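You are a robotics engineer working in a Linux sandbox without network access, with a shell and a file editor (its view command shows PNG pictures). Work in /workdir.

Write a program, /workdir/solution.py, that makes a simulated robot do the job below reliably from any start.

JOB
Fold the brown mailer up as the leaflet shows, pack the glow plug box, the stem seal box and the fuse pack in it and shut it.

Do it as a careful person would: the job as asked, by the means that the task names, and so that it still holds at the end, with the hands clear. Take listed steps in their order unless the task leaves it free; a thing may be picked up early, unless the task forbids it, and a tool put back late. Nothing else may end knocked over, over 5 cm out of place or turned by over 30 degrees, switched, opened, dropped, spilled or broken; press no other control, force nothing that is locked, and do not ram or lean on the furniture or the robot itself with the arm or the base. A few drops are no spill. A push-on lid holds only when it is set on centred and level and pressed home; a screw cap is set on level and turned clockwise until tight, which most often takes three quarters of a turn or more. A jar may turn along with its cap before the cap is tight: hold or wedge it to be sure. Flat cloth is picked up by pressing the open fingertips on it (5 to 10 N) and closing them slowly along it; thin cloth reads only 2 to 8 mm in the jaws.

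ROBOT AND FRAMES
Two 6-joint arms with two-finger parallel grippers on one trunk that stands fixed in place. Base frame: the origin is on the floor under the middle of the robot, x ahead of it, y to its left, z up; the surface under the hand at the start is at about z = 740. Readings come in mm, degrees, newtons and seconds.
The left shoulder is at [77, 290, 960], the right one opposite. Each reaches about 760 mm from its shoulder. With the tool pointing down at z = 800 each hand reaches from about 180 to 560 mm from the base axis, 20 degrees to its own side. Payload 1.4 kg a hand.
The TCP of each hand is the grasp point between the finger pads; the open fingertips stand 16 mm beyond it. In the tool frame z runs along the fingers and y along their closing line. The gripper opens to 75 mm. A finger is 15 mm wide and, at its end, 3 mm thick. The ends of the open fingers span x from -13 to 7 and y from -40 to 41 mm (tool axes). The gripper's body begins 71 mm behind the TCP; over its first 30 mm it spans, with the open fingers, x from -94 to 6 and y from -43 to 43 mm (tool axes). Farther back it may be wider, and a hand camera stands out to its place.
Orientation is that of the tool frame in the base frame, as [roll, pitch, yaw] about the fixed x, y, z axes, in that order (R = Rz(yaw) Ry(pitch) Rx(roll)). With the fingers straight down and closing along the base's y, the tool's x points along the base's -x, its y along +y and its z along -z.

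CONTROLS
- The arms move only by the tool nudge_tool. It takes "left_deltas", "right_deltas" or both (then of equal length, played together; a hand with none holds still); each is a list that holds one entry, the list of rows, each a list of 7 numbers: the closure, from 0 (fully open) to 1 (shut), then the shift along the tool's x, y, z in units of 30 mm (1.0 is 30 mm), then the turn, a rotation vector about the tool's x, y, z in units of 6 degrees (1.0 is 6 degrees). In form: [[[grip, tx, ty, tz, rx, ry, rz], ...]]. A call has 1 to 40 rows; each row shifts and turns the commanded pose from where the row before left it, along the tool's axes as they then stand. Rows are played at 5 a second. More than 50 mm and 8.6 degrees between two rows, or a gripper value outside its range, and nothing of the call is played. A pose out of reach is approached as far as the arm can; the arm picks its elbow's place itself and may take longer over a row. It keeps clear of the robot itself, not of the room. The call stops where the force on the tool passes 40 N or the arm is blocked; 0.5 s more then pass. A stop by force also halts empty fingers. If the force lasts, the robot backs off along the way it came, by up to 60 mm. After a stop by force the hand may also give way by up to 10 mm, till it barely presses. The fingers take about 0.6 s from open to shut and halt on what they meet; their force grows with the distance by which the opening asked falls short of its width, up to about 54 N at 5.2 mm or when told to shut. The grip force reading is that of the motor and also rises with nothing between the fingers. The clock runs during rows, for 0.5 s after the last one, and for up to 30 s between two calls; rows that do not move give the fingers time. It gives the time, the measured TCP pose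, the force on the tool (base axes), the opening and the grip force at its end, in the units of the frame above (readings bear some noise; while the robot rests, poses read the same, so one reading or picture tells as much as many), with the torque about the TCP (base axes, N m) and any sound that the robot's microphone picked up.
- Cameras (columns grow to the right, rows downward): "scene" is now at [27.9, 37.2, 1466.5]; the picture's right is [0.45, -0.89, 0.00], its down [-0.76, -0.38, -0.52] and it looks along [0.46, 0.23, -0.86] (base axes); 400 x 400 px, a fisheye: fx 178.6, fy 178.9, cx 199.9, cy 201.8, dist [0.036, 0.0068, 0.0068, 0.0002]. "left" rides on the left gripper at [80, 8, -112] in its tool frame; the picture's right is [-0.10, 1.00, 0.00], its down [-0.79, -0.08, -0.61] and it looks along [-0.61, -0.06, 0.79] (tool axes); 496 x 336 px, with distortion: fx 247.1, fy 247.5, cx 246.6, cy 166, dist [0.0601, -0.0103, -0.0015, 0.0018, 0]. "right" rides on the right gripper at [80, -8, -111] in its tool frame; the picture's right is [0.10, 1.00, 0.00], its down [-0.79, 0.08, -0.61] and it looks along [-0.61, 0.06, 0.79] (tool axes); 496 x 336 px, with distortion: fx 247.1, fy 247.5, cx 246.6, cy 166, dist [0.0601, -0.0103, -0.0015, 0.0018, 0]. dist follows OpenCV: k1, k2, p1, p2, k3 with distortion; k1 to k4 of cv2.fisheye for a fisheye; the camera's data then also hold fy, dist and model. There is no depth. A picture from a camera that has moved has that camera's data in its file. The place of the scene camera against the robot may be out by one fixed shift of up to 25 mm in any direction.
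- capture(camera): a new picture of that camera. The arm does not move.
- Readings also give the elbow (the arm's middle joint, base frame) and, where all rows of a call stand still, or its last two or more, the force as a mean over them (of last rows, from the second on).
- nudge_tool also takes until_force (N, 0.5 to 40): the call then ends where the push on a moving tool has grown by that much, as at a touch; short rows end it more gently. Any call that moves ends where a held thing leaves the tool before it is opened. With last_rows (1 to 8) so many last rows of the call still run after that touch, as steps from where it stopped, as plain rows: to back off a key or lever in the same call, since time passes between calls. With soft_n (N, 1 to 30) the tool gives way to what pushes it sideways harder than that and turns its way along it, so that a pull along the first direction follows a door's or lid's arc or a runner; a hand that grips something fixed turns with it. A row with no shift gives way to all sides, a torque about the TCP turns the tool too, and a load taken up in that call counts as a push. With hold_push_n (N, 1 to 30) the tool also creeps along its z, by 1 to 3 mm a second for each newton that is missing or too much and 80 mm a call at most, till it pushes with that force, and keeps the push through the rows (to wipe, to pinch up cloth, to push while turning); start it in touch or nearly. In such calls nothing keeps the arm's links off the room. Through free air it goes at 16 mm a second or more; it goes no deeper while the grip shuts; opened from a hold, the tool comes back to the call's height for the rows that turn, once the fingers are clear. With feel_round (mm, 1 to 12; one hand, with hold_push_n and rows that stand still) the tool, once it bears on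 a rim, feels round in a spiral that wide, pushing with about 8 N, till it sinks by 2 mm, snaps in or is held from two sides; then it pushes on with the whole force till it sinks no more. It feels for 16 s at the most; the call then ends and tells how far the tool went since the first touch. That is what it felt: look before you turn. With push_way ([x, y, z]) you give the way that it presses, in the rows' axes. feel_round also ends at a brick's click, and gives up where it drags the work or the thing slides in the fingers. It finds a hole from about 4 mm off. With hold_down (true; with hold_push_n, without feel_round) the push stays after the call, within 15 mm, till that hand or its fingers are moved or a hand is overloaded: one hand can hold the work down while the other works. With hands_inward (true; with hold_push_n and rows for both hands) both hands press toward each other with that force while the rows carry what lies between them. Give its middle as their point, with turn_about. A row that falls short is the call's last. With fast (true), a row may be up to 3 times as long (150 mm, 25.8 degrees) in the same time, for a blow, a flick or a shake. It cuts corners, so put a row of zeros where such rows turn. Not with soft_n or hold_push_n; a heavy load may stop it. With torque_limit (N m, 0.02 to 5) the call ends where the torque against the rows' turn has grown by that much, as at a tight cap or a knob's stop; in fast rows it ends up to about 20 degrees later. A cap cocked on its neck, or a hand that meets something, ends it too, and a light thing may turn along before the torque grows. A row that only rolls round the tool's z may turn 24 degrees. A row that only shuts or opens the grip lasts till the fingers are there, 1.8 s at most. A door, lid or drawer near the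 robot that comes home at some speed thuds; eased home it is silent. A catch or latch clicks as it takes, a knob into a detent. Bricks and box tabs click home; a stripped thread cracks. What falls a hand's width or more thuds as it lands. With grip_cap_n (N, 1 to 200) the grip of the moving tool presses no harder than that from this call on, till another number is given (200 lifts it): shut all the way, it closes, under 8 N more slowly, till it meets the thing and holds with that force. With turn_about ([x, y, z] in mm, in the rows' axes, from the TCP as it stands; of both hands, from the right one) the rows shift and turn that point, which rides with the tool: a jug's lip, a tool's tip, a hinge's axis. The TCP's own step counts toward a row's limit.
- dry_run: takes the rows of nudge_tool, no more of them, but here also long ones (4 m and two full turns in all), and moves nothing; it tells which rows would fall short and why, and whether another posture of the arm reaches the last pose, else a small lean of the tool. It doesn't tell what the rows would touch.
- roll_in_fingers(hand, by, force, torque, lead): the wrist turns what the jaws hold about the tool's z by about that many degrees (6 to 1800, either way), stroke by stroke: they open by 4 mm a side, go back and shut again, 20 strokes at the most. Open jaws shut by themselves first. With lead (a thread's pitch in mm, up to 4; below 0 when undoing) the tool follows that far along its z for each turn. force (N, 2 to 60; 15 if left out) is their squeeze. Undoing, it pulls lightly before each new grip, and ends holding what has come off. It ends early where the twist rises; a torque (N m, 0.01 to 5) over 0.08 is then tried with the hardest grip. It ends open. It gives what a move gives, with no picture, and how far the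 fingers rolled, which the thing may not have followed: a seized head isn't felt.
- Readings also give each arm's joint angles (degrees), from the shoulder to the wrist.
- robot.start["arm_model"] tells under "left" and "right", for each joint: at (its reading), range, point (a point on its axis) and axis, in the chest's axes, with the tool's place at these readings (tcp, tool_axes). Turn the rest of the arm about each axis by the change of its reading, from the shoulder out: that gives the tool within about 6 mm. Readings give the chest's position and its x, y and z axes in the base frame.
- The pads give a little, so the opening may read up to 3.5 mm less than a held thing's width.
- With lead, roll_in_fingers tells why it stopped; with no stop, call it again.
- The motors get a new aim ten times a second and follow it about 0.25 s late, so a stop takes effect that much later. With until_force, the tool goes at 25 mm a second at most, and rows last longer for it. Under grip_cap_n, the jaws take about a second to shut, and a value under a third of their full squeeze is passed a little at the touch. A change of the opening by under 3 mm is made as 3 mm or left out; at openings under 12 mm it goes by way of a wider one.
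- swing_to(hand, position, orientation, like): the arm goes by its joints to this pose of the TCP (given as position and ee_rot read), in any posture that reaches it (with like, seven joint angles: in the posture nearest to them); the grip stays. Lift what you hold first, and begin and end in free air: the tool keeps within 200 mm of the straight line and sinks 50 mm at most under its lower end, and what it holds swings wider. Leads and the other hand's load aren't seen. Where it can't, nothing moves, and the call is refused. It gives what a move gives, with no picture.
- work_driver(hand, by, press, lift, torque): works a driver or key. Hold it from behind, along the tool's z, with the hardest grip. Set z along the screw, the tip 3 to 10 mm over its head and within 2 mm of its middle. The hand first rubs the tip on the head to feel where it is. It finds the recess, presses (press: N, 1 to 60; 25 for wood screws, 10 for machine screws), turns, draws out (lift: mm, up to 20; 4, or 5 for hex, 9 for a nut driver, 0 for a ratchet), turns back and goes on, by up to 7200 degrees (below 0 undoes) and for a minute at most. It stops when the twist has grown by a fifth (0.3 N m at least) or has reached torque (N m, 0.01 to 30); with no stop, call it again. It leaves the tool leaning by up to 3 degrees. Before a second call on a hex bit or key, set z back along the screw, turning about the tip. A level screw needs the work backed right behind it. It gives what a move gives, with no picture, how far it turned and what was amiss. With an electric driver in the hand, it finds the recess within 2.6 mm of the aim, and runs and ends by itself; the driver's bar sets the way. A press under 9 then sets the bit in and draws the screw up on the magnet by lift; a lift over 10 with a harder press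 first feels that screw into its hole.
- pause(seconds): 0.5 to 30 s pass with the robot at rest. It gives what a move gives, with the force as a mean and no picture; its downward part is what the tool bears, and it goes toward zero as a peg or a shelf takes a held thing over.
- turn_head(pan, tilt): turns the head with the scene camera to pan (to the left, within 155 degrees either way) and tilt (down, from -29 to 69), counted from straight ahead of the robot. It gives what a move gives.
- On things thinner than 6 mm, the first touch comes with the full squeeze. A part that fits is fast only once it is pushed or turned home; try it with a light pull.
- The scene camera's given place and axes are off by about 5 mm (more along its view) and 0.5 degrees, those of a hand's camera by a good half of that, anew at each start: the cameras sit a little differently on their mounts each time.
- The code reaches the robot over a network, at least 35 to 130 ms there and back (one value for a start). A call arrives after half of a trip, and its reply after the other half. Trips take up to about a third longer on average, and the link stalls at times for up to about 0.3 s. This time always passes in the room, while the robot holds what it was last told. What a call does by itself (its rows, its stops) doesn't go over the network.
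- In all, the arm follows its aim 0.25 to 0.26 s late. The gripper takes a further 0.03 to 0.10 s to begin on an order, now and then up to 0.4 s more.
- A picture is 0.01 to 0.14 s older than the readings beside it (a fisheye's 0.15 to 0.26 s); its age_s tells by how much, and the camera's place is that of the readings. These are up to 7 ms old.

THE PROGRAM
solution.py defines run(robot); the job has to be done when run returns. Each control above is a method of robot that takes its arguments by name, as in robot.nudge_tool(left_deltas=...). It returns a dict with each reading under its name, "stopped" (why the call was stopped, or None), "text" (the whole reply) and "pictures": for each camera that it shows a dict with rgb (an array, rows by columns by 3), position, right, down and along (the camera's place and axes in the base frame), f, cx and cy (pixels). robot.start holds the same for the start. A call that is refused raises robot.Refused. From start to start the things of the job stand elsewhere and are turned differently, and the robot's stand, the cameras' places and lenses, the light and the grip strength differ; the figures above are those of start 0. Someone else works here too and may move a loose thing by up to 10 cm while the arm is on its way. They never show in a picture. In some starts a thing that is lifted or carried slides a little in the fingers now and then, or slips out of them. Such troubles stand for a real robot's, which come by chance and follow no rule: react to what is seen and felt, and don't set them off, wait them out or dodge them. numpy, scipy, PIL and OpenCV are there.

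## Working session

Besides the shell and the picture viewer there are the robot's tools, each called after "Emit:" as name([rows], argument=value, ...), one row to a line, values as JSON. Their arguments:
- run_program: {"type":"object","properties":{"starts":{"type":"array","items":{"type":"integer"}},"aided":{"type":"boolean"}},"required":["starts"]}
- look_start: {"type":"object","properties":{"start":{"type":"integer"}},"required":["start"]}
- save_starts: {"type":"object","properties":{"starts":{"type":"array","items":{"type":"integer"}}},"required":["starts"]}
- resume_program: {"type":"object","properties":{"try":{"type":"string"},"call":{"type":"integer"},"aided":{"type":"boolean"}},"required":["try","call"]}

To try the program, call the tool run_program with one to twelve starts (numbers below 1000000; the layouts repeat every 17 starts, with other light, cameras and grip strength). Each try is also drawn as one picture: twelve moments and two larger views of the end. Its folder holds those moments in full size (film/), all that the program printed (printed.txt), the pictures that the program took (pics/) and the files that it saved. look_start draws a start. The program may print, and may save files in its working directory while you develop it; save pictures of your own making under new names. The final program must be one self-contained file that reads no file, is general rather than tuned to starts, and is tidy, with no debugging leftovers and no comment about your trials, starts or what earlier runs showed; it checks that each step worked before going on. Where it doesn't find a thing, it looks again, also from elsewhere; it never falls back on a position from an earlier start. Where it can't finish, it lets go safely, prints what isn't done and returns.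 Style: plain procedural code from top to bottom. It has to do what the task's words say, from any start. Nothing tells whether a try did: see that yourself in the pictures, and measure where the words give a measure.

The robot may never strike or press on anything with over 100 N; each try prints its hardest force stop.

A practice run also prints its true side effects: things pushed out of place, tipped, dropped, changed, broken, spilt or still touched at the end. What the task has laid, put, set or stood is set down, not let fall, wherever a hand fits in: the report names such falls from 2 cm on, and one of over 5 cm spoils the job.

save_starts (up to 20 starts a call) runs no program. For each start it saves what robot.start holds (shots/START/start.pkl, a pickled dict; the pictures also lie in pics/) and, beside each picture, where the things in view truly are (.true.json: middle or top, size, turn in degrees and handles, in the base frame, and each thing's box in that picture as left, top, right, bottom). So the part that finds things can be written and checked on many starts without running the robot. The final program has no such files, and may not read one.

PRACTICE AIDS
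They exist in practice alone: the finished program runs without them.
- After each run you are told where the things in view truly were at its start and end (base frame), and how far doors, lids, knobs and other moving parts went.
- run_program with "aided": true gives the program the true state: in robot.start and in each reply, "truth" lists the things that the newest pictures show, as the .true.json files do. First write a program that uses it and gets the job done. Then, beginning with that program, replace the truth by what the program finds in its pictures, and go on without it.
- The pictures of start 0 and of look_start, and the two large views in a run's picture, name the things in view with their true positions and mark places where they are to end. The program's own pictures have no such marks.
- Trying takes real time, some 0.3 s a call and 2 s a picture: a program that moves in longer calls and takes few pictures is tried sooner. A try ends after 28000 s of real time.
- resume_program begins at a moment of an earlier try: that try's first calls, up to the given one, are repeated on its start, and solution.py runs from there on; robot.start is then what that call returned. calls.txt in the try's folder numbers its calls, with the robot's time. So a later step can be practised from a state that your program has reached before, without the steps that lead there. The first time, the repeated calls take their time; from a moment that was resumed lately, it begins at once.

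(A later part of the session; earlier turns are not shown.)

View /workdir/tmp/a.png

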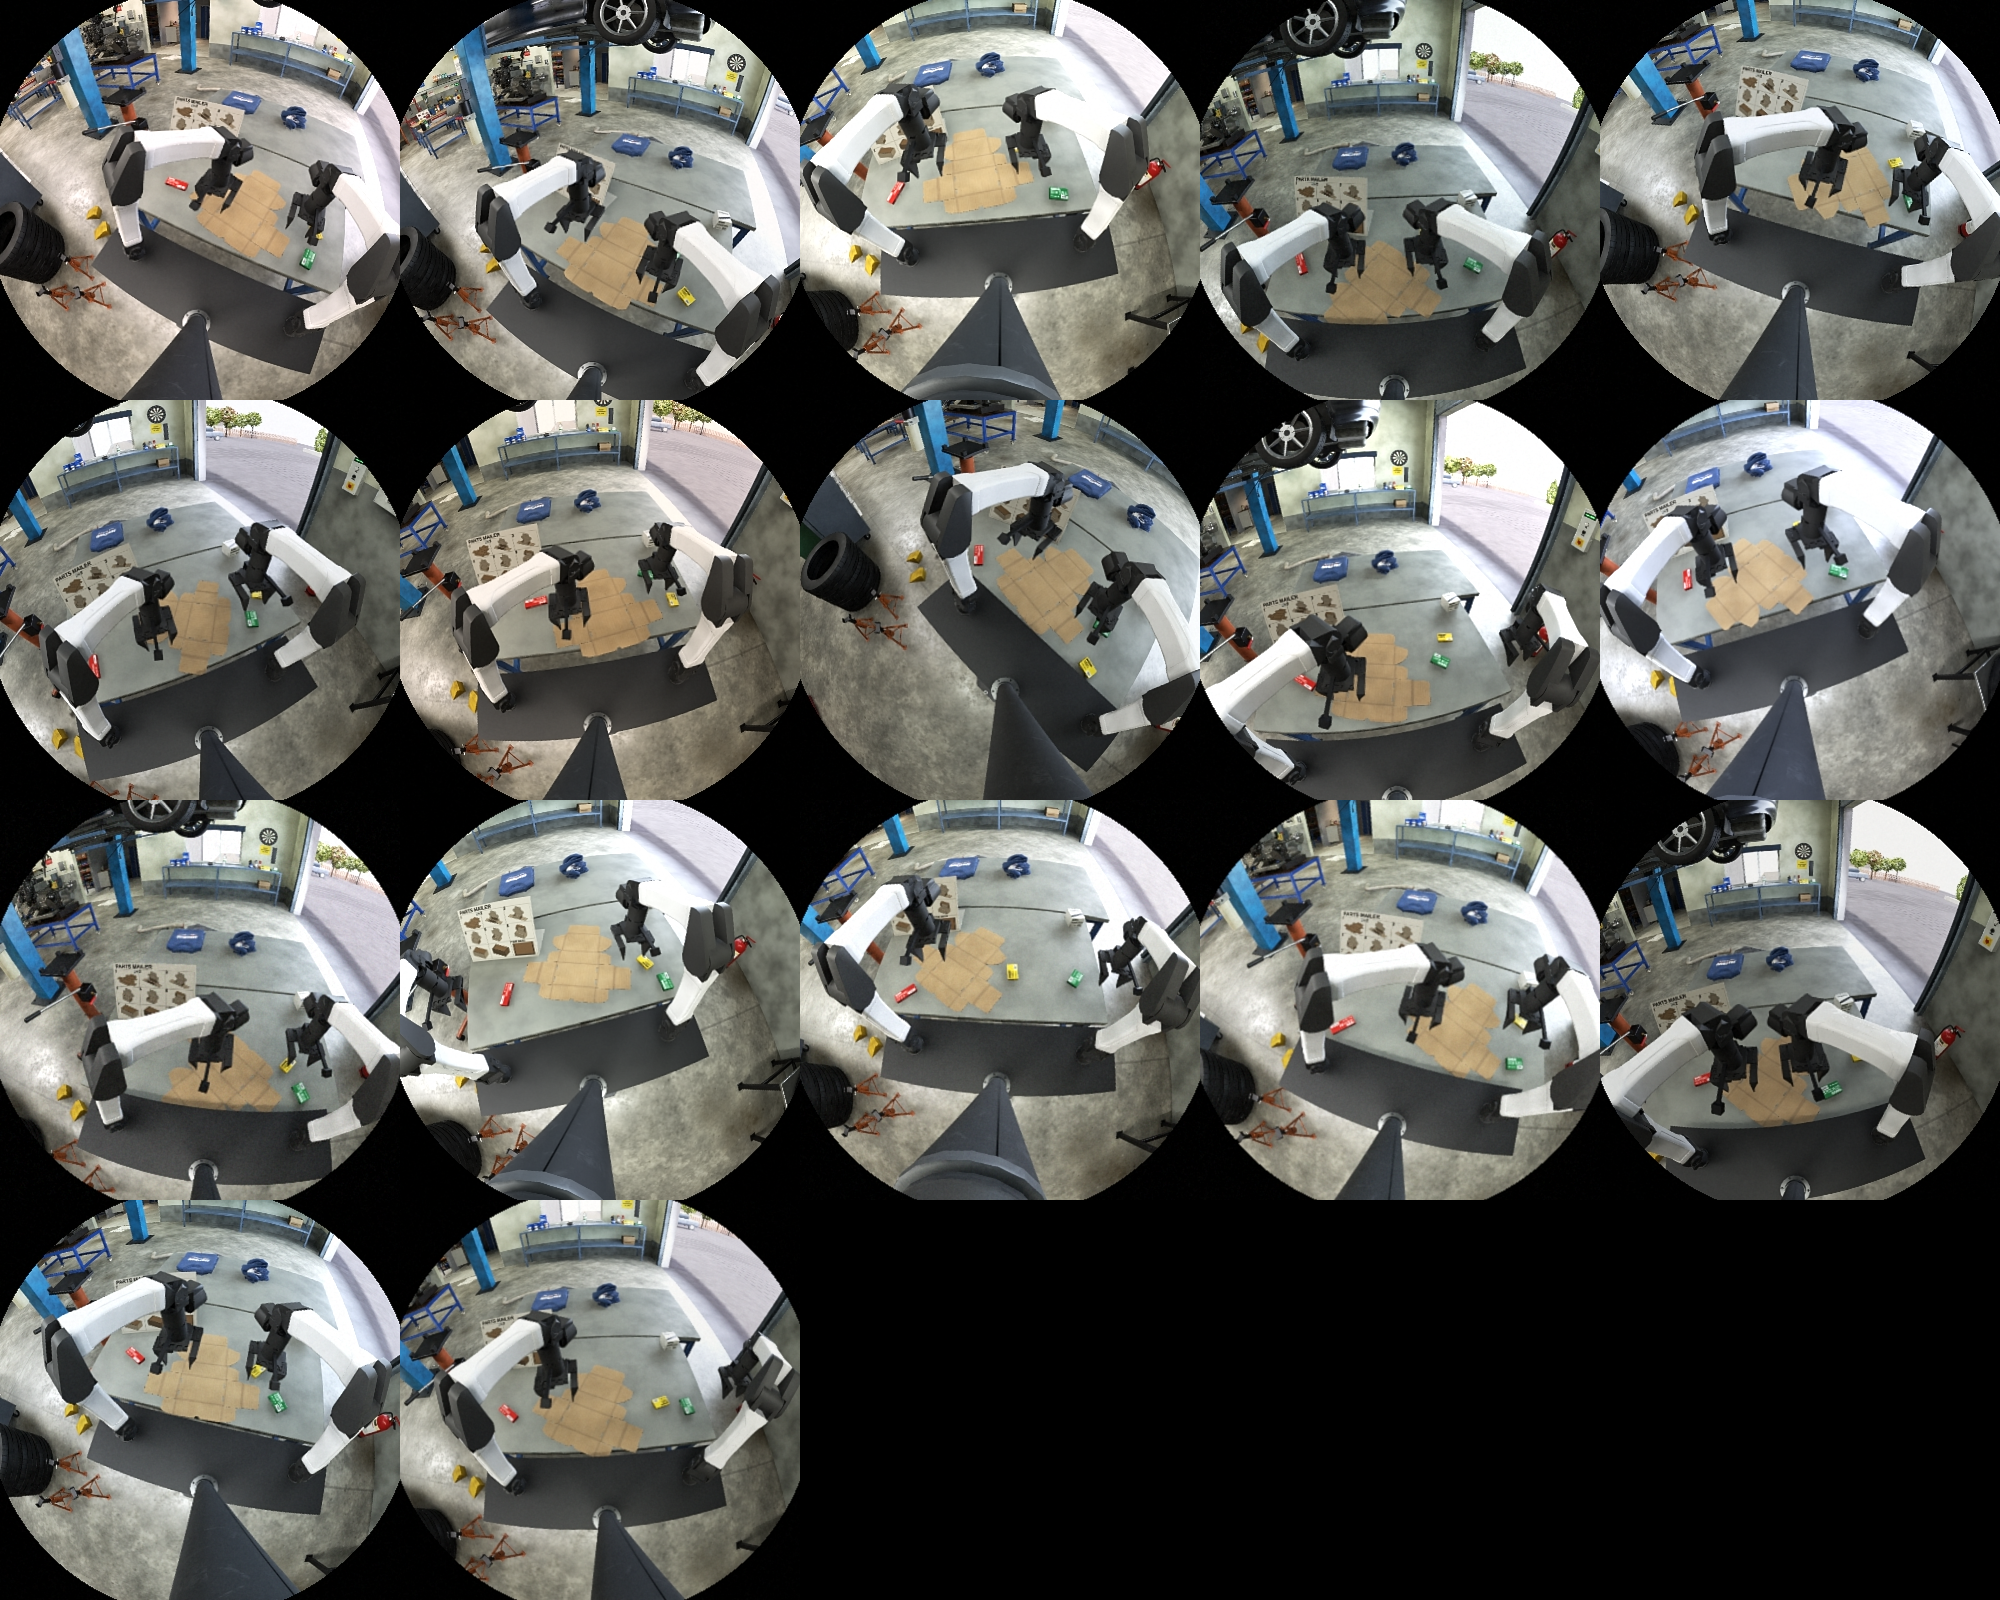

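```bash
cd /workdir; cat > solution.py <<'EOF'
import numpy as np, json, os, sys
from scipy.spatial.transform import Rotation as Rot
def pose(r,h):
    return np.array(r[h+'_position'],float), Rot.from_euler('xyz',r[h+'_ee_rot'],degrees=True).as_matrix()
def rows_to(p0,R0,p1,R1,grip,step=40,ang=7):
    rv=Rot.from_matrix(R0.T@R1).as_rotvec()
    n=int(max(1,np.ceil(np.linalg.norm(p1-p0)/step),np.ceil(np.degrees(np.linalg.norm(rv))/ang)))
    rows=[];R=R0
    for i in range(n):
        d=R.T@(p1-p0)/n
        rows.append([grip,*(d/30),*(np.degrees(rv)/n/6)])
        R=R@Rot.from_rotvec(rv/n).as_matrix()
    return [[float(x) for x in r] for r in rows]
def run(robot):
    print(os.getcwd(), os.listdir('.'), os.path.exists('/workdir/tmp'), sys.version)
    print([a for a in dir(robot) if not a.startswith('_')])
    r=robot.start
    print(r.keys())
    r=robot.turn_head(pan=0,tilt=55)
    print(r['text'], r['pictures'].keys())
    p,R=pose(r,'left')
    for tgt,pitch,yaw in [([420,330,960],-25,0),([500,380,930],-35,0),([500,380,880],-45,0)]:
        p,R=pose(r,'left')
        R1=Rot.from_euler('z',yaw,degrees=True).as_matrix()@Rot.from_euler('y',pitch,degrees=True).as_matrix()@np.diag([-1.,1,-1])
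        r=robot.nudge_tool(left_deltas=[rows_to(p,R,np.array(tgt,float),R1,0)])
        print(r['text'], r['pictures'].keys())
        r=robot.capture(camera='left')
    for i in range(4):
        r=robot.nudge_tool(left_deltas=[[[0,0,0,0,0,0,0]]*2])
        print(r['t'],r['left_position'],r['left_ee_rot'])
    r=robot.capture(camera='scene')
    print(json.dumps(r['truth'],indent=0).replace('\n',' '))
    print(robot.dry_run(left_deltas=[[[0,0,0,-1,0,0,0]]*12]))
EOF
```

```text
(no output)
```

Emit:
run_program(starts=[11], aided=true)

```text
start 11: the program crashed; ended at 3 s after 3 calls; force stops 0; side effects: none; picture: runs/003_start11/film.png
truly, at the start (base frame, mm): brown mailer middle [442.0, -40.0, 741.0], turned -110.0 degrees; glow plug box middle [430.0, 303.0, 748.0], turned 161.0 degrees; brown mailer inside top [445.0, -42.0, 743.0], turned -110.0 degrees; stem seal box middle [295.0, -435.0, 748.0], turned 1.0 degrees; fuse pack middle [420.0, -378.0, 748.0], turned 25.0 degrees; brown mailer right inner wall middle [365.0, -246.0, 741.0], turned to 0.0 degrees (shut 90.0, open 0.0); brown mailer right wall top middle [379.0, -209.0, 741.0], turned to 0.0 degrees (shut 90.0, open 0.0); brown mailer right outer wall middle [393.0, -172.0, 741.0], turned to 0.0 degrees (shut 90.0, open 0.0); brown mailer right front ear middle [306.0, -126.0, 741.0], turned to -0.0 degrees (shut 90.0, open 0.0); brown mailer right back ear middle [488.0, -194.0, 741.0], turned to 0.0 degrees (shut 90.0, open 0.0); brown mailer right lid wing middle [582.0, -220.0, 741.0], turned to 0.0 degrees (shut 90.0, open 0.0); brown mailer front wall middle [350.0, -6.0, 741.0], turned to 0.0 degrees (shut 90.0, open 0.0); brown mailer back wall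 middle [534.0, -75.0, 741.0], turned to -0.0 degrees (shut 90.0, open 0.0); brown mailer lid middle [624.0, -108.0, 741.0], turned to -0.0 degrees (shut 90.0, open 0.0); brown mailer left front ear middle [396.0, 113.0, 741.0], turned to -0.0 degrees (shut 90.0, open 0.0); brown mailer left inner wall middle [518.0, 165.0, 741.0], turned to 0.0 degrees (shut 90.0, open 0.0)
truly, at the end (base frame, mm): brown mailer middle [442.0, -40.0, 741.0], turned -110.0 degrees; glow plug box middle [430.0, 303.0, 748.0], turned 161.0 degrees; brown mailer inside top [445.0, -42.0, 743.0], turned -110.0 degrees; stem seal box middle [295.0, -435.0, 748.0], turned 1.0 degrees; fuse pack middle [420.0, -378.0, 748.0], turned 25.0 degrees; brown mailer right inner wall middle [365.0, -246.0, 741.0], turned to 0.0 degrees (shut 90.0, open 0.0); brown mailer right wall top middle [379.0, -209.0, 741.0], turned to 0.0 degrees (shut 90.0, open 0.0); brown mailer right outer wall middle [393.0, -172.0, 741.0], turned to 0.0 degrees (shut 90.0, open 0.0); brown mailer right front ear middle [306.0, -126.0, 741.0], turned to -0.0 degrees (shut 90.0, open 0.0); brown mailer right back ear middle [488.0, -194.0, 741.0], turned to 0.0 degrees (shut 90.0, open 0.0); brown mailer left inner wall middle [518.0, 165.0, 741.0], turned to 0.0 degrees (shut 90.0, open 0.0); brown mailer left front ear middle [396.0, 113.0, 741.0], turned to -0.0 degrees (shut 90.0, open 0.0); brown mailer left wall top middle [504.0, 128.0, 741.0], turned to 0.0 degrees (shut 90.0, open 0.0); brown mailer right lid wing middle [582.0, -220.0, 741.0], turned to 0.0 degrees (shut 90.0, open 0.0); brown mailer front wall middle [350.0, -6.0, 741.0], turned to 0.0 degrees (shut 90.0, open 0.0); brown mailer back wall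 middle [534.0, -75.0, 741.0], turned to -0.0 degrees (shut 90.0, open 0.0)
truly, parts that move: brown mailer right inner wall turns from 90 (shut) to 0 (open) degrees: 0 at the start, 0 to 0 on the way, 0 at the end; brown mailer right wall top turns from 90 (shut) to 0 (open) degrees: 0 at the start, 0 to 0 on the way, 0 at the end; brown mailer right outer wall turns from 90 (shut) to 0 (open) degrees: 0 at the start, 0 to 0 on the way, 0 at the end; brown mailer right front ear turns from 90 (shut) to 0 (open) degrees: -0 at the start, -0 to -0 on the way, -0 at the end; brown mailer right back ear turns from 90 (shut) to 0 (open) degrees: 0 at the start, 0 to 0 on the way, 0 at the end; brown mailer right lid wing turns from 90 (shut) to 0 (open) degrees: 0 at the start, 0 to 0 on the way, 0 at the end; brown mailer front wall turns from 90 (shut) to 0 (open) degrees: 0 at the start, 0 to 0 on the way, 0 at the end; brown mailer back wall turns from 90 (shut) to 0 (open) degrees: -0 at the start, -0 to -0 on the way, -0 at the end
 5 2026, 12:25:43) [GCC 15.3.0]
['Refused', 'start']
dict_keys(['stopped', 'text', 't', 'left_position', 'left_ee_rot', 'left_contact_force', 'left_moment', 'left_opening', 'left_gripper_force', 'left_joint angles', 'left_elbow', 'right_position', 'right_ee_rot', 'right_contact_force', 'right_moment', 'right_opening', 'right_gripper_force', 'right_joint angles', 'right_elbow', 'chest position', 'chest axes', 'head pan, tilt', 'truth', 'pictures', 'arm_model'])
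t: 1.2
left_position: [292.0, 406.4, 977.0]
left_ee_rot: [179.7, -0.7, -179.4]
left_contact_force: [0.1, 0.1, -0.9]
left_moment: [0.0, 0.05, 0.0]
left_opening: 75.0
left_gripper_force: 0.0
left_joint angles: [-20.9, 5.6, 0.0, 99.4, 75.5, 90.5, -20.3]
left_elbow: [103.1, 315.9, 1223.0]
right_position: [340.1, -250.8, 952.7]
right_ee_rot: [179.6, 0.4, -179.5]
right_contact_force: [0.0, 0.6, 0.0]
right_moment: [0.01, -0.02, -0.01]
right_opening: 75.0
right_gripper_force: 0.0
right_joint angles: [8.5, 12.0, 0.0, 97.4, 70.2, 89.7, 8.0]
right_elbow: [134.0, -289.2, 1218.0]
chest position: [-0.1, 0.1, 960.0]
chest axes: [[1.0, 0.0, 0.0], [0.0, 1.0, 0.0], [0.0, 0.0, 1.0]]
head pan, tilt: [0.0, 54.9] dict_keys([])
t: 2.6
left_position: [412.3, 330.7, 960.4]
left_ee_rot: [179.7, 23.2, 178.9]
left_contact_force: [-0.7, 0.4, 1.4]
left_moment: [0.05, 0.07, 0.0]
left_opening: 75.0
left_gripper_force: 0.2
left_joint angles: [-5.3, 6.1, 0.0, 103.0, 47.7, 87.8, -5.9]
left_elbow: [108.1, 304.0, 1221.9]
right_position: [340.1, -250.9, 952.7]
right_ee_rot: [179.6, 0.4, -179.5]
right_contact_force: [1.1, -0.1, 1.1]
right_moment: [0.03, 0.02, 0.0]
right_opening: 75.0
right_gripper_force: 0.1
right_joint angles: [8.5, 12.0, 0.0, 97.4, 70.2, 89.7, 8.0]
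right_elbow: [134.0, -289.2, 1218.0]
left joints allow a turn about the tool's z of: [120.0, -130.0]
chest position: [-0.1, 0.1, 960.0]
chest axes: [[1.0, 0.0, 0.0], [0.0, 1.0, 0.0], [0.0, 0.0, 1.0]]
head pan, tilt: [0.0, 54.9] dict_keys([])
Traceback (most recent call last):
  File "solution.py", line 23, in run
    p,R=pose(r,'left')
        ~~~~^^^^^^^^^^
  File "solution.py", line 4, in pose
    return np.array(r[h+'_position'],float), Rot.from_euler('xyz',r[h+'_ee_rot'],degrees=True).as_matrix()
                    ~^^^^^^^^^^^^^^^
KeyError: 'left_position'
```

```bash
cd /workdir; ls -R runs/003_start11 | head -30; cat runs/003_start11/calls.txt; head -c 600 runs/003_start11/printed.txt; cat > solution.py <<'EOF'
import numpy as np, json, os, sys, pickle
from scipy.spatial.transform import Rotation as Rot
LOG=open('log.txt','w')
def log(*a):
    print(*a,file=LOG,flush=True)
def pose(r,h):
    return np.array(r[h+'_position'],float), Rot.from_euler('xyz',r[h+'_ee_rot'],degrees=True).as_matrix()
def rows_to(p0,R0,p1,R1,grip,step=40,ang=7):
    rv=Rot.from_matrix(R0.T@R1).as_rotvec()
    n=int(max(1,np.ceil(np.linalg.norm(p1-p0)/step),np.ceil(np.degrees(np.linalg.norm(rv))/ang)))
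    rows=[];R=R0
    for i in range(n):
        d=R.T@(p1-p0)/n
        rows.append([grip,*(d/30),*(np.degrees(rv)/n/6)])
        R=R@Rot.from_rotvec(rv/n).as_matrix()
    return [[float(x) for x in r] for r in rows]
def run(robot):
    r=robot.turn_head(pan=0,tilt=55)
    c=robot.capture(camera='scene')
    log(c.keys(), c['text'])
    log(json.dumps(c['truth']))
    for tgt,pitch,yaw in [([420,330,960],-25,0),([500,330,930],-35,0),([500,330,880],-45,0)]:
        p,R=pose(r,'left')
        R1=Rot.from_euler('z',yaw,degrees=True).as_matrix()@Rot.from_euler('y',pitch,degrees=True).as_matrix()@np.diag([-1.,1,-1])
        r=robot.nudge_tool(left_deltas=[rows_to(p,R,np.array(tgt,float),R1,0)])
        log(tgt,pitch,r['t'],r['left_position'],r['left_ee_rot'])
        c=robot.capture(camera='left')
    for i in range(4):
        r=robot.nudge_tool(left_deltas=[[[0,0,0,0,0,0,0]]*2])
        log(r['t'],r['left_position'],r['left_ee_rot'])
    log(r['text'])
    for i in range(6):
        r=robot.nudge_tool(left_deltas=[[[0,0,2/30,0,0,0,0]]])
        log(r['t'],r['left_position'],r['left_ee_rot'],r['left_contact_force'])
    for i in range(6):
        r=robot.nudge_tool(left_deltas=[[[0,0,-2/30,0,0,0,0]]])
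        log(r['t'],r['left_position'],r['left_ee_rot'],r['left_contact_force'])
    log(robot.dry_run(left_deltas=[[[0,0,0,1,0,0,0]]*12]))
EOF
```

```text
runs/003_start11:
calls.txt
film
film.png
pics
printed.txt
solution.py

runs/003_start11/film:
00_0s.png
01_0s.png
02_0s.png
03_0s.png
04_0s.png
05_0s.png
06_3s.png
07_3s.png
08_3s.png
09_3s.png
10_3s.png
11_3s.png

runs/003_start11/pics:
000_left.json
000_left.png
000_right.json
000_right.png
000_scene.json
000_scene.png
003_left.json
1 1.2 s turn_head
2 2.6 s nudge_tool
3 2.7 s capture
/workdir/runs/003_start11 ['.link', 'solution.py', 'printed.txt', 'pics'] True 3.13.15 (main, Aug  5 2026, 12:25:43) [GCC 15.3.0]
['Refused', 'start']
dict_keys(['stopped', 'text', 't', 'left_position', 'left_ee_rot', 'left_contact_force', 'left_moment', 'left_opening', 'left_gripper_force', 'left_joint angles', 'left_elbow', 'right_position', 'right_ee_rot', 'right_contact_force', 'right_moment', 'right_opening', 'right_gripper_force', 'right_joint angles', 'right_elbow', 'chest position', 'chest axes', 'head pan, tilt', 'truth', 'pictures', 'arm_model'])
t: 1.2
left_position: [292.0, 406.4, 
```

Emit:
run_program(starts=[11], aided=true)

```text
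start 11: the program ran to its end; ended at 19 s after 25 calls; force stops 0; side effects: none; picture: runs/004_start11/film.png
truly, at the start (base frame, mm): brown mailer middle [442.0, -40.0, 741.0], turned -110.0 degrees; glow plug box middle [430.0, 303.0, 748.0], turned 161.0 degrees; brown mailer inside top [445.0, -42.0, 743.0], turned -110.0 degrees; stem seal box middle [295.0, -435.0, 748.0], turned 1.0 degrees; fuse pack middle [420.0, -378.0, 748.0], turned 25.0 degrees; brown mailer right inner wall middle [365.0, -246.0, 741.0], turned to 0.0 degrees (shut 90.0, open 0.0); brown mailer right wall top middle [379.0, -209.0, 741.0], turned to 0.0 degrees (shut 90.0, open 0.0); brown mailer right outer wall middle [393.0, -172.0, 741.0], turned to 0.0 degrees (shut 90.0, open 0.0); brown mailer right front ear middle [306.0, -126.0, 741.0], turned to -0.0 degrees (shut 90.0, open 0.0); brown mailer right back ear middle [488.0, -194.0, 741.0], turned to 0.0 degrees (shut 90.0, open 0.0); brown mailer right lid wing middle [582.0, -220.0, 741.0], turned to 0.0 degrees (shut 90.0, open 0.0); brown mailer front wall middle [350.0, -6.0, 741.0], turned to 0.0 degrees (shut 90.0, open 0.0); brown mailer back wall middle [534.0, -75.0, 741.0], turned to -0.0 degrees (shut 90.0, open 0.0); brown mailer lid middle [624.0, -108.0, 741.0], turned to -0.0 degrees (shut 90.0, open 0.0); brown mailer left front ear middle [396.0, 113.0, 741.0], turned to -0.0 degrees (shut 90.0, open 0.0); brown mailer left inner wall middle [518.0, 165.0, 741.0], turned to 0.0 degrees (shut 90.0, open 0.0)
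truly, at the end (base frame, mm): brown mailer middle [442.0, -40.0, 741.0], turned -110.0 degrees; glow plug box middle [430.0, 303.0, 748.0], turned 161.0 degrees; brown mailer inside top [445.0, -42.0, 743.0], turned -110.0 degrees; stem seal box middle [295.0, -435.0, 748.0], turned 1.0 degrees; fuse pack middle [420.0, -378.0, 748.0], turned 25.0 degrees; brown mailer right inner wall middle [365.0, -246.0, 741.0], turned to 0.0 degrees (shut 90.0, open 0.0); brown mailer right wall top middle [379.0, -209.0, 741.0], turned to 0.0 degrees (shut 90.0, open 0.0); brown mailer left inner wall middle [518.0, 165.0, 741.0], turned to 0.0 degrees (shut 90.0, open 0.0); brown mailer right outer wall middle [393.0, -172.0, 741.0], turned to 0.0 degrees (shut 90.0, open 0.0); leaflet middle [749.0, 299.0, 873.0], turned -105.0 degrees; brown mailer right front ear middle [306.0, -126.0, 741.0], turned to -0.0 degrees (shut 90.0, open 0.0); brown mailer left wall top middle [504.0, 128.0, 741.0], turned to 0.0 degrees (shut 90.0, open 0.0); brown mailer right back ear middle [488.0, -194.0, 741.0], turned to 0.0 degrees (shut 90.0, open 0.0); brown mailer left outer wall middle [490.0, 91.0, 741.0], turned to 0.0 degrees (shut 90.0, open 0.0); brown mailer left front ear middle [396.0, 113.0, 741.0], turned to -0.0 degrees (shut 90.0, open 0.0); brown mailer right lid wing middle [582.0, -220.0, 741.0], turned to 0.0 degrees (shut 90.0, open 0.0)
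truly, parts that move: brown mailer right inner wall turns from 90 (shut) to 0 (open) degrees: 0 at the start, 0 to 0 on the way, 0 at the end; brown mailer right wall top turns from 90 (shut) to 0 (open) degrees: 0 at the start, 0 to 0 on the way, 0 at the end; brown mailer right outer wall turns from 90 (shut) to 0 (open) degrees: 0 at the start, 0 to 0 on the way, 0 at the end; brown mailer right front ear turns from 90 (shut) to 0 (open) degrees: -0 at the start, -0 to -0 on the way, -0 at the end; brown mailer right back ear turns from 90 (shut) to 0 (open) degrees: 0 at the start, 0 to 0 on the way, 0 at the end; brown mailer right lid wing turns from 90 (shut) to 0 (open) degrees: 0 at the start, 0 to 0 on the way, 0 at the end; brown mailer front wall turns from 90 (shut) to 0 (open) degrees: 0 at the start, 0 to 0 on the way, 0 at the end; brown mailer back wall turns from 90 (shut) to 0 (open) degrees: -0 at the start, -0 to -0 on the way, -0 at the end
```

```bash
cd /workdir; cut -c1-900 runs/004_start11/log.txt | grep -v '^right\|^chest'; ls runs/004_start11/pics; python3 -c "
from PIL import Image
import glob
f=sorted(glob.glob('runs/004_start11/pics/*_left.png'))[1:]
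W=Image.new('RGB',(1984,1344))
for i,x in enumerate(f): W.paste(Image.open(x).rotate(180).resize((992,672),Image.LANCZOS),((i%2)*992,(i//2)*672))
W.save('tmp/a.png')
"
```

```text
dict_keys(['stopped', 'text', 'taken', 'truth', 'pictures']) taken
[{"name": "brown mailer", "centre": [442.0, -40.0, 741.0], "size": [206.0, 123.0, 3.0], "yaw": -110.0, "tilt": 0, "foot_top_z": [740.0, 743.0]}, {"name": "glow plug box", "centre": [430.0, 303.0, 748.0], "size": [115.0, 42.0, 17.0], "yaw": 161.0, "tilt": 0, "foot_top_z": [740.0, 757.0]}, {"name": "brown mailer inside", "top": [445.0, -42.0, 743.0], "size": [162.0, 96.0], "yaw": -110.0}, {"name": "stem seal box", "centre": [295.0, -435.0, 748.0], "size": [85.0, 54.0, 17.0], "yaw": 1.0, "tilt": 0, "foot_top_z": [740.0, 757.0]}, {"name": "fuse pack", "centre": [420.0, -378.0, 748.0], "size": [76.0, 46.0, 17.0], "yaw": 25.0, "tilt": 0, "foot_top_z": [740.0, 757.0]}, {"name": "brown mailer right inner wall", "centre": [365.0, -246.0, 741.0], "handles": [[355.0, -272.0, 741.0]], "moves": "turns", "axis": [-0.94, 0.35, 0.0], "pivot": [378.0, -212.0, 741.0], "now": 0.0, "shut_open": [90.0, 0.0]}
[420, 330, 960] -25 2.8 [412.1, 330.4, 960.3] [179.7, 23.2, 178.9]
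[500, 330, 930] -35 4.0 [501.6, 330.2, 931.1] [-180.0, 34.9, -179.4]
[500, 330, 880] -45 5.2 [496.4, 330.4, 873.4] [-179.9, 43.1, -179.4]
6.2 [506.6, 330.7, 880.2] [179.9, 46.1, -179.6]
7.2 [506.6, 330.7, 880.1] [179.9, 46.1, -179.6]
8.2 [506.5, 330.7, 880.1] [179.9, 46.1, -179.6]
9.2 [506.5, 330.7, 880.1] [-180.0, 46.1, -179.6]
t: 9.2
left_position: [506.5, 330.7, 880.1]
left_ee_rot: [-180.0, 46.1, -179.6]
left_contact_force: [0.4, -0.1, 0.3]
left_mean force: [1.32, -0.24, 0.31]
left_moment: [0.0, 0.1, 0.02]
left_opening: 75.0
left_gripper_force: 0.0
left_joint angles: [-4.8, 15.9, 0.0, 120.3, -2.3, 86.9, -3.0]
left_elbow: [151.9, 308.0, 1214.0]
left joints allow a turn about the tool's z of: [110.0, -120.0]
head pan, tilt: [0.0, 54.9]
10.1 [506.3, 332.3, 880.0] [-179.9, 46.1, -179.4] [2.4, -0.7, 0.1]
10.8 [506.3, 334.1, 880.2] [-179.7, 46.1, -179.1] [0.1, -1.1, 0.0]
11.7 [506.2, 336.3, 880.3] [-179.5, 46.1, -178.8] [0.9, -0.3, -0.6]
12.4 [506.1, 338.2, 879.9] [-179.5, 46.1, -178.8] [-1.7, -1.2, 0.5]
13.2 [505.9, 339.4, 880.1] [-179.5, 46.2, -178.8] [-3.6, -0.5, 0.9]
14.1 [506.4, 342.3, 880.5] [-179.6, 46.2, -178.8] [-3.6, -0.9, -0.1]
14.8 [506.5, 340.5, 880.6] [-179.6, 46.2, -179.0] [0.2, 0.3, 0.1]
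15.7 [506.5, 339.1, 880.6] [-179.6, 46.2, -179.3] [0.7, 0.2, 0.4]
16.4 [506.5, 336.5, 880.7] [-179.6, 46.3, -179.6] [0.8, -1.1, -0.3]
17.2 [506.7, 334.2, 880.6] [-179.6, 46.2, -179.8] [1.1, -0.1, 0.7]
18.1 [507.1, 331.7, 880.3] [-179.7, 46.2, 179.9] [1.3, 0.0, 0.3]
18.9 [507.1, 330.3, 880.6] [-179.7, 46.2, 179.8] [1.2, 1.4, -0.5]
{'stopped': None, 'text': 'left hand would fall short: row 11, 12 (row 11: the arm is stretched; short by 23.0 mm and 0.0 degrees; no clear posture reaches the last pose from here)', 'left hand would fall short': 'row 11, 12 (row 11: the arm is stretched; short by 23.0 mm and 0.0 degrees; no clear posture reaches the last pose from here)', 'truth': [{'name': 'brown mailer', 'centre': [442.0, -40.0, 741.0], 'size': [206.0, 123.0, 3.0], 'yaw': -110.0, 'tilt': 0, 'foot_top_z': [740.0, 743.0]}, {'name': 'glow plug box', 'centre': [430.0, 303.0, 748.0], 'size': [115.0, 42.0, 17.0], 'yaw': 161.0, 'tilt': 0, 'foot_top_z': [740.0, 757.0]}, {'name': 'brown mailer inside', 'top': [445.0, -42.0, 743.0], 'size': [162.0, 96.0], 'yaw': -110.0}, {'name': 'stem seal box', 'centre': [295.0, -435.0, 748.0], 'size': [85.0, 54.0, 17.0], 'yaw': 1.0, 'tilt': 0, 'foot_top_z': [740.0, 757.0]}, {'name': 'fuse pa
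000_left.json
000_left.png
000_right.json
000_right.png
000_scene.json
000_scene.png
002_scene.json
002_scene.png
004_left.json
004_left.png
006_left.json
006_left.png
008_left.json
008_left.png
```

View /workdir/tmp/a.png

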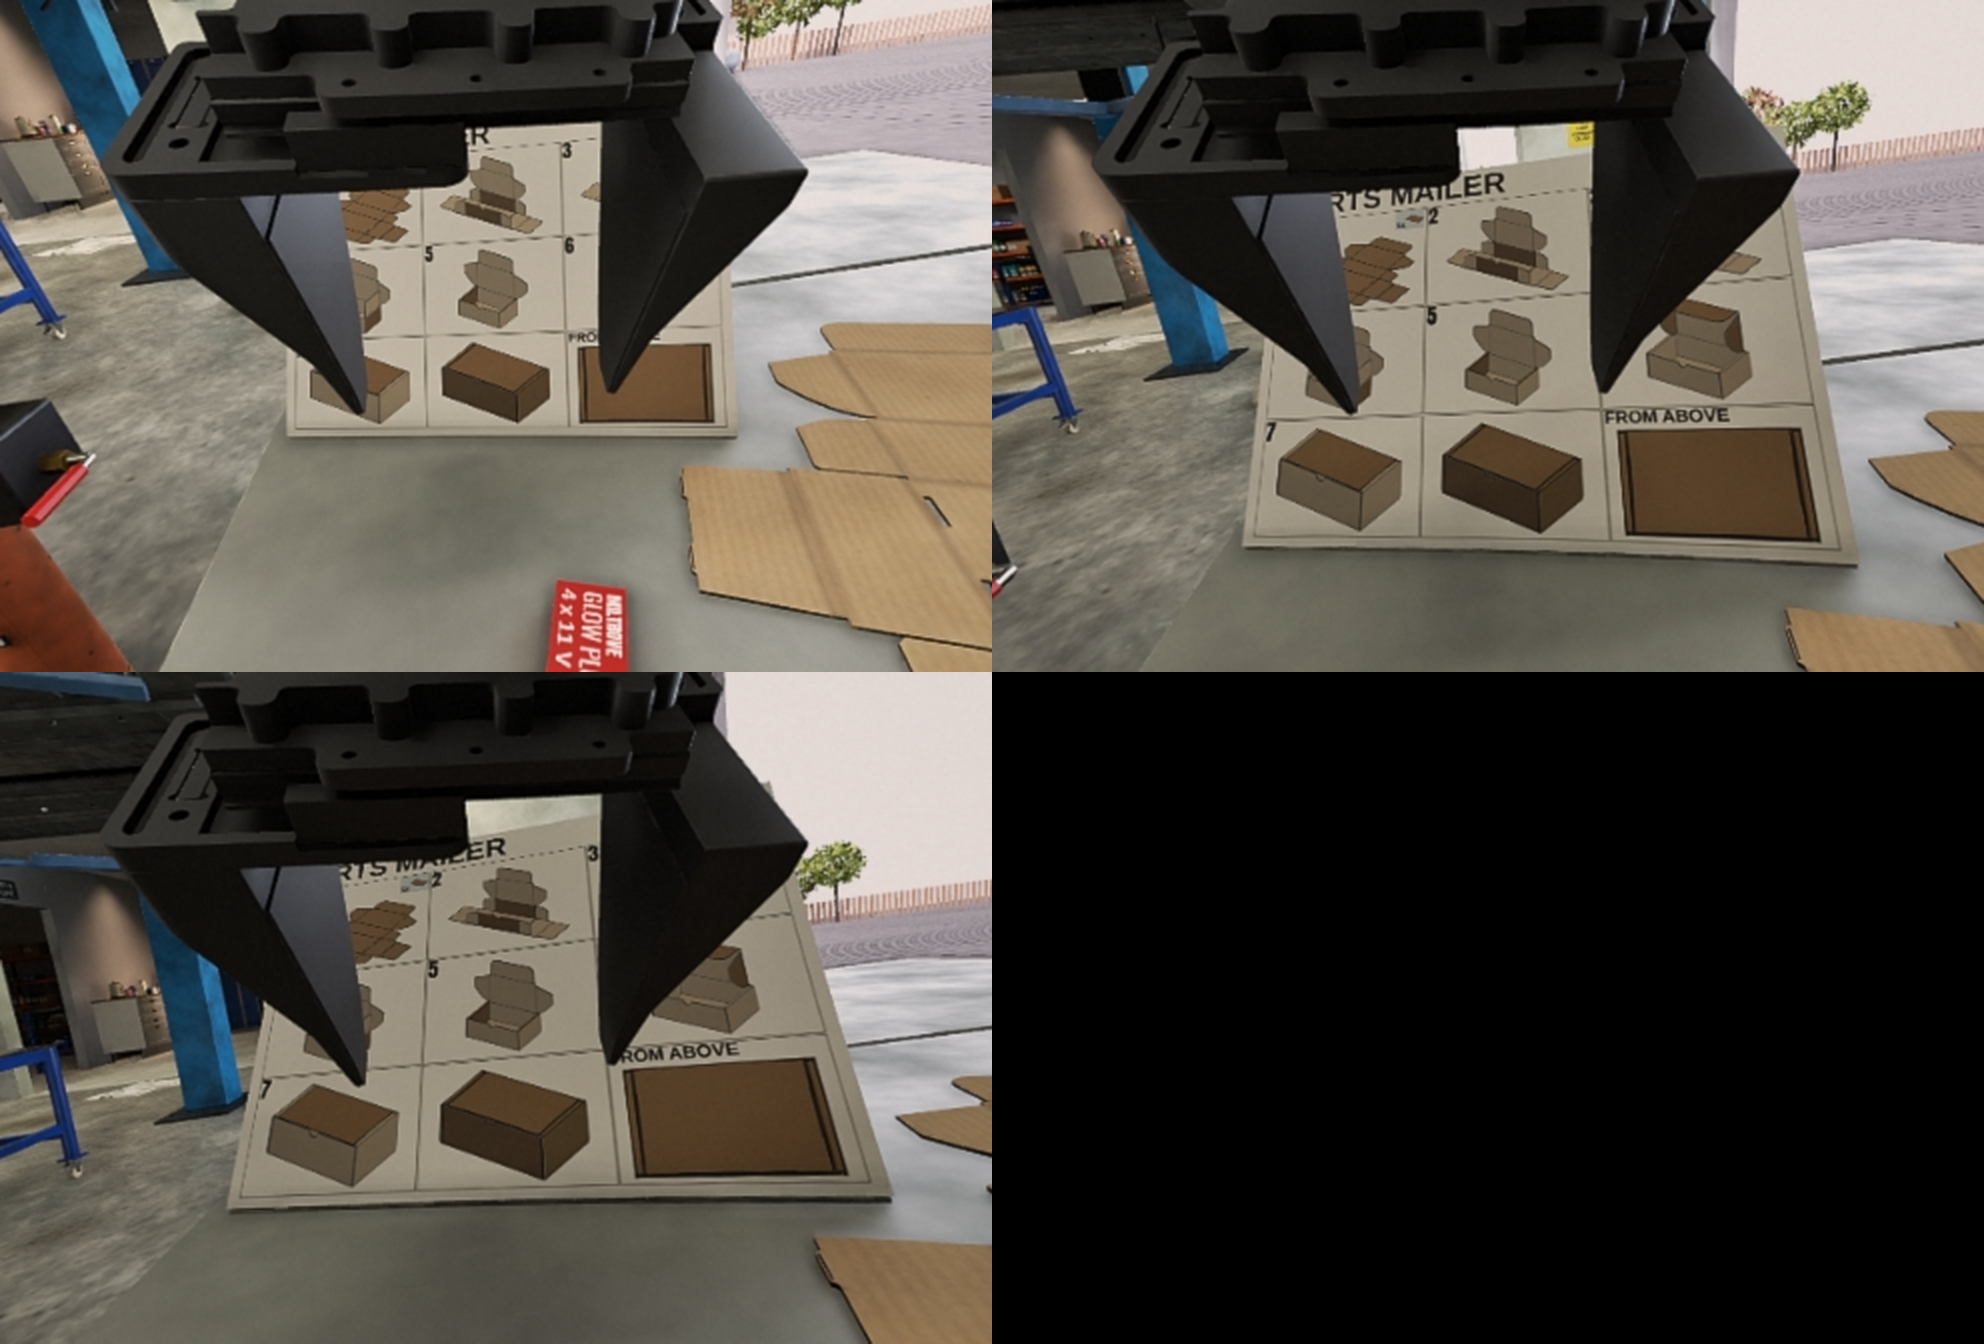

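```bash
cd /workdir; mkdir -p dev; cat > dev/lib0.py <<'EOF'
import numpy as np, json, os, sys, pickle
from scipy.spatial.transform import Rotation as Rot
LOG=open('log.txt','w')
def log(*a):
    print(*a,file=LOG,flush=True)
def pose(r,h):
    return np.array(r[h+'_position'],float), Rot.from_euler('xyz',r[h+'_ee_rot'],degrees=True).as_matrix()
def rows_to(p0,R0,p1,R1,grip,step=40,ang=7):
    rv=Rot.from_matrix(R0.T@R1).as_rotvec()
    n=int(max(1,np.ceil(np.linalg.norm(p1-p0)/step),np.ceil(np.degrees(np.linalg.norm(rv))/ang)))
    rows=[];R=R0
    for i in range(n):
        d=R.T@(p1-p0)/n
        rows.append([grip,*(d/30),*(np.degrees(rv)/n/6)])
        R=R@Rot.from_rotvec(rv/n).as_matrix()
    return [[float(x) for x in r] for r in rows]
def E(ax,a): return Rot.from_euler(ax,a,degrees=True).as_matrix()
DOWN=np.diag([-1.,1,-1])
C={}
def go(robot,h,p,R,grip=0,wait=3,**k):
    p=np.array(p,float)
    rows=rows_to(*C[h],p,R,grip)+[[grip,0,0,0,0,0,0]]*wait
    r=robot.nudge_tool(**{h+'_deltas':[rows]},**k)
    C[h]=(p,R)
    q,Q=pose(r,h)
    log(h,r['t'],p.round(1),'err',(q-p).round(1),np.degrees(Rot.from_matrix(Q@R.T).as_rotvec()).round(1),r[h+'_contact_force'],r['stopped'],r[h+'_joint angles'])
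    return r
EOF
cat dev/lib0.py > solution.py; cat >> solution.py <<'EOF'
def run(robot):
    for h in ('left','right'): C[h]=pose(robot.start,h)
    for y,z in [(380,1010),(260,1010),(320,930)]:
        go(robot,'left',[620,y,z],E('z',-15)@E('y',-62)@DOWN,0)
        robot.capture(camera='left')
    # gripper views
    go(robot,'left',[400,200,1000],DOWN,0)
    go(robot,'left',[400,60,900],DOWN,1)
    go(robot,'right',[400,-200,1000],E('z',90)@DOWN,0)
    go(robot,'right',[400,-100,1020],E('z',90)@E('y',-65)@DOWN,0)
    robot.capture(camera='right')
    go(robot,'left',[400,60,900],E('z',-45)@DOWN,1)
    robot.capture(camera='right')
    go(robot,'left',[400,60,900],E('z',-90)@DOWN,1)
    robot.capture(camera='right')
    robot.capture(camera='left')
    go(robot,'left',[400,60,900],E('z',-90)@DOWN,0)
    robot.capture(camera='right')
EOF
```

```text
(no output)
```

Emit:
run_program(starts=[11], aided=true)

```text
start 11: the program ran to its end; ended at 27 s after 18 calls; force stops 0; side effects: none; picture: runs/005_start11/film.png
truly, at the start (base frame, mm): brown mailer middle [442.0, -40.0, 741.0], turned -110.0 degrees; glow plug box middle [430.0, 303.0, 748.0], turned 161.0 degrees; brown mailer inside top [445.0, -42.0, 743.0], turned -110.0 degrees; stem seal box middle [295.0, -435.0, 748.0], turned 1.0 degrees; fuse pack middle [420.0, -378.0, 748.0], turned 25.0 degrees; brown mailer right inner wall middle [365.0, -246.0, 741.0], turned to 0.0 degrees (shut 90.0, open 0.0); brown mailer right wall top middle [379.0, -209.0, 741.0], turned to 0.0 degrees (shut 90.0, open 0.0); brown mailer right outer wall middle [393.0, -172.0, 741.0], turned to 0.0 degrees (shut 90.0, open 0.0); brown mailer right front ear middle [306.0, -126.0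, 741.0], turned to -0.0 degrees (shut 90.0, open 0.0); brown mailer right back ear middle [488.0, -194.0, 741.0], turned to 0.0 degrees (shut 90.0, open 0.0); brown mailer right lid wing middle [582.0, -220.0, 741.0], turned to 0.0 degrees (shut 90.0, open 0.0); brown mailer front wall middle [350.0, -6.0, 741.0], turned to 0.0 degrees (shut 90.0, open 0.0); brown mailer back wall middle [534.0, -75.0, 741.0], turned to -0.0 degrees (shut 90.0, open 0.0); brown mailer lid middle [624.0, -108.0, 741.0], turned to -0.0 degrees (shut 90.0, open 0.0); brown mailer left front ear middle [396.0, 113.0, 741.0], turned to -0.0 degrees (shut 90.0, open 0.0); brown mailer left inner wall middle [518.0, 165.0, 741.0], turned to 0.0 degrees (shut 90.0, open 0.0)
truly, at the end (base frame, mm): brown mailer middle [442.0, -40.0, 741.0], turned -110.0 degrees; glow plug box middle [430.0, 303.0, 748.0], turned 161.0 degrees; brown mailer inside top [445.0, -42.0, 743.0], turned -110.0 degrees; stem seal box middle [295.0, -435.0, 748.0], turned 1.0 degrees; fuse pack middle [420.0, -378.0, 748.0], turned 25.0 degrees; brown mailer left front ear middle [396.0, 113.0, 741.0], turned to -0.0 degrees (shut 90.0, open 0.0); brown mailer front wall middle [350.0, -6.0, 741.0], turned to 0.0 degrees (shut 90.0, open 0.0); brown mailer left outer wall middle [490.0, 91.0, 741.0], turned to 0.0 degrees (shut 90.0, open 0.0); brown mailer left inner wall middle [518.0, 165.0, 741.0], turned to 0.0 degrees (shut 90.0, open 0.0); brown mailer left back ear middle [577.0, 46.0, 741.0], turned to 0.0 degrees (shut 90.0, open 0.0); brown mailer back wall middle [534.0, -75.0, 741.0], turned to -0.0 degrees (shut 90.0, open 0.0); brown mailer right front ear middle [306.0, -126.0, 741.0], turned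 to -0.0 degrees (shut 90.0, open 0.0); brown mailer right outer wall middle [393.0, -172.0, 741.0], turned to 0.0 degrees (shut 90.0, open 0.0); brown mailer right back ear middle [488.0, -194.0, 741.0], turned to 0.0 degrees (shut 90.0, open 0.0); brown mailer right inner wall middle [365.0, -246.0, 741.0], turned to 0.0 degrees (shut 90.0, open 0.0); brown mailer left lid wing middle [666.0, 4.0, 741.0], turned to 0.0 degrees (shut 90.0, open 0.0)
truly, parts that move: brown mailer right inner wall turns from 90 (shut) to 0 (open) degrees: 0 at the start, 0 to 0 on the way, 0 at the end; brown mailer right wall top turns from 90 (shut) to 0 (open) degrees: 0 at the start, 0 to 0 on the way, 0 at the end; brown mailer right outer wall turns from 90 (shut) to 0 (open) degrees: 0 at the start, 0 to 0 on the way, 0 at the end; brown mailer right front ear turns from 90 (shut) to 0 (open) degrees: -0 at the start, -0 to -0 on the way, -0 at the end; brown mailer right back ear turns from 90 (shut) to 0 (open) degrees: 0 at the start, 0 to 0 on the way, 0 at the end; brown mailer right lid wing turns from 90 (shut) to 0 (open) degrees: 0 at the start, 0 to 0 on the way, 0 at the end; brown mailer front wall turns from 90 (shut) to 0 (open) degrees: 0 at the start, 0 to 0 on the way, 0 at the end; brown mailer back wall turns from 90 (shut) to 0 (open) degrees: -0 at the start, -0 to -0 on the way, -0 at the end
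```

```bash
cd /workdir; cat runs/005_start11/log.txt; cat > dev/mont.py <<'EOF'
import sys
from PIL import Image, ImageDraw
def mont(files,out,cols=2,scale=2,rot=0,crop=None,label=True):
    ims=[]
    for f in files:
        im=Image.open(f).convert('RGB')
        if rot and ('left' in f or 'right' in f): im=im.rotate(rot)
        if crop: im=im.crop(crop)
        im=im.resize((int(im.width*scale),int(im.height*scale)),Image.LANCZOS)
        if label: ImageDraw.Draw(im).text((4,4),f.split('/')[-1],fill=(255,0,255))
        ims.append(im)
    w=max(i.width for i in ims);h=max(i.height for i in ims)
    W=Image.new('RGB',(w*cols,h*((len(ims)+cols-1)//cols)))
    for i,x in enumerate(ims): W.paste(x,((i%cols)*w,(i//cols)*h))
    W.save(out)
if __name__=='__main__':
    import argparse
    a=argparse.ArgumentParser();a.add_argument('files',nargs='+');a.add_argument('-o',default='tmp/a.png');a.add_argument('-c',type=int,default=2);a.add_argument('-s',type=float,default=1);a.add_argument('-r',type=int,default=0);a.add_argument('--crop',default=None)
    a=a.parse_args();mont(a.files,a.o,a.c,a.s,a.r,tuple(map(int,a.crop.split(','))) if a.crop else None)
EOF
P=runs/005_start11/pics; python3 dev/mont.py $P/00[246]_left.png -s 2 -r 180 --crop 0,60,496,336; python3 dev/mont.py $P/01*_right.png -s 1.5 -r 180 -o tmp/b.png
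```

```text
left 3.2 [ 620.  380. 1010.] err [-4.   1.  -1.1] [0.4 0.6 0.3] [-4.9, -2.1, -1.5] None [-14.4, 26.1, 0.0, 84.5, 11.5, 64.9, -15.2]
left 5.1 [ 620.  260. 1010.] err [-1.6 -1.6 -3.5] [ 0.1  0.9 -0.6] [5.3, 0.0, 0.7] None [1.1, 23.5, 0.0, 89.3, 6.8, 77.3, -7.0]
left 7.0 [620. 320. 930.] err [-2.1  2.4  0.2] [-0.3  0.6  0.9] [-0.1, -0.5, 1.7] None [-7.0, 28.8, 0.0, 99.8, -8.4, 71.3, -10.1]
left 10.3 [ 400.  200. 1000.] err [1.4 0.5 0.8] [-0.3 -0.5 -0.5] [0.0, 0.0, 0.3] None [14.4, 29.2, 0.0, 62.9, 87.3, 89.9, 14.0]
left 12.5 [400.  60. 900.] err [-1.6  1.8  2. ] [-0.2  0.6 -0.4] [-4.2, 2.3, -0.5] None [31.8, 43.1, 0.0, 63.2, 74.1, 89.5, 31.4]
right 16.3 [ 400. -200. 1000.] err [-1.   1.1  0.2] [ 0.4 -0.2 -0.6] [-0.4, -0.7, 0.0] None [23.0, 21.9, 0.0, 73.7, 84.1, 89.7, -66.4]
right 19.5 [ 400. -100. 1020.] err [-0.8 -1.1 -4. ] [-0.8  0.1  0.1] [2.4, 0.3, 0.1] None [11.3, 10.5, 0.0, 98.5, 49.3, 27.9, -65.5]
left 22.2 [400.  60. 900.] err [-0.7 -0.5  0.5] [-0.3  0.1  0.7] [2.4, -0.9, -0.2] None [36.1, 45.1, 0.0, 59.9, 74.9, 89.7, -8.2]
left 24.9 [400.  60. 900.] err [-2.7  0.5 -1.2] [0.1 0.7 0.6] [4.4, -3.3, 0.1] None [39.9, 40.7, 0.0, 68.0, 72.0, 89.7, -49.5]
left 26.9 [400.  60. 900.] err [-1.6  0.2 -0.4] [-0.   0.5  0.6] [0.9, -1.2, -1.2] None [39.8, 40.7, 0.0, 67.7, 72.0, 89.7, -49.6]
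```

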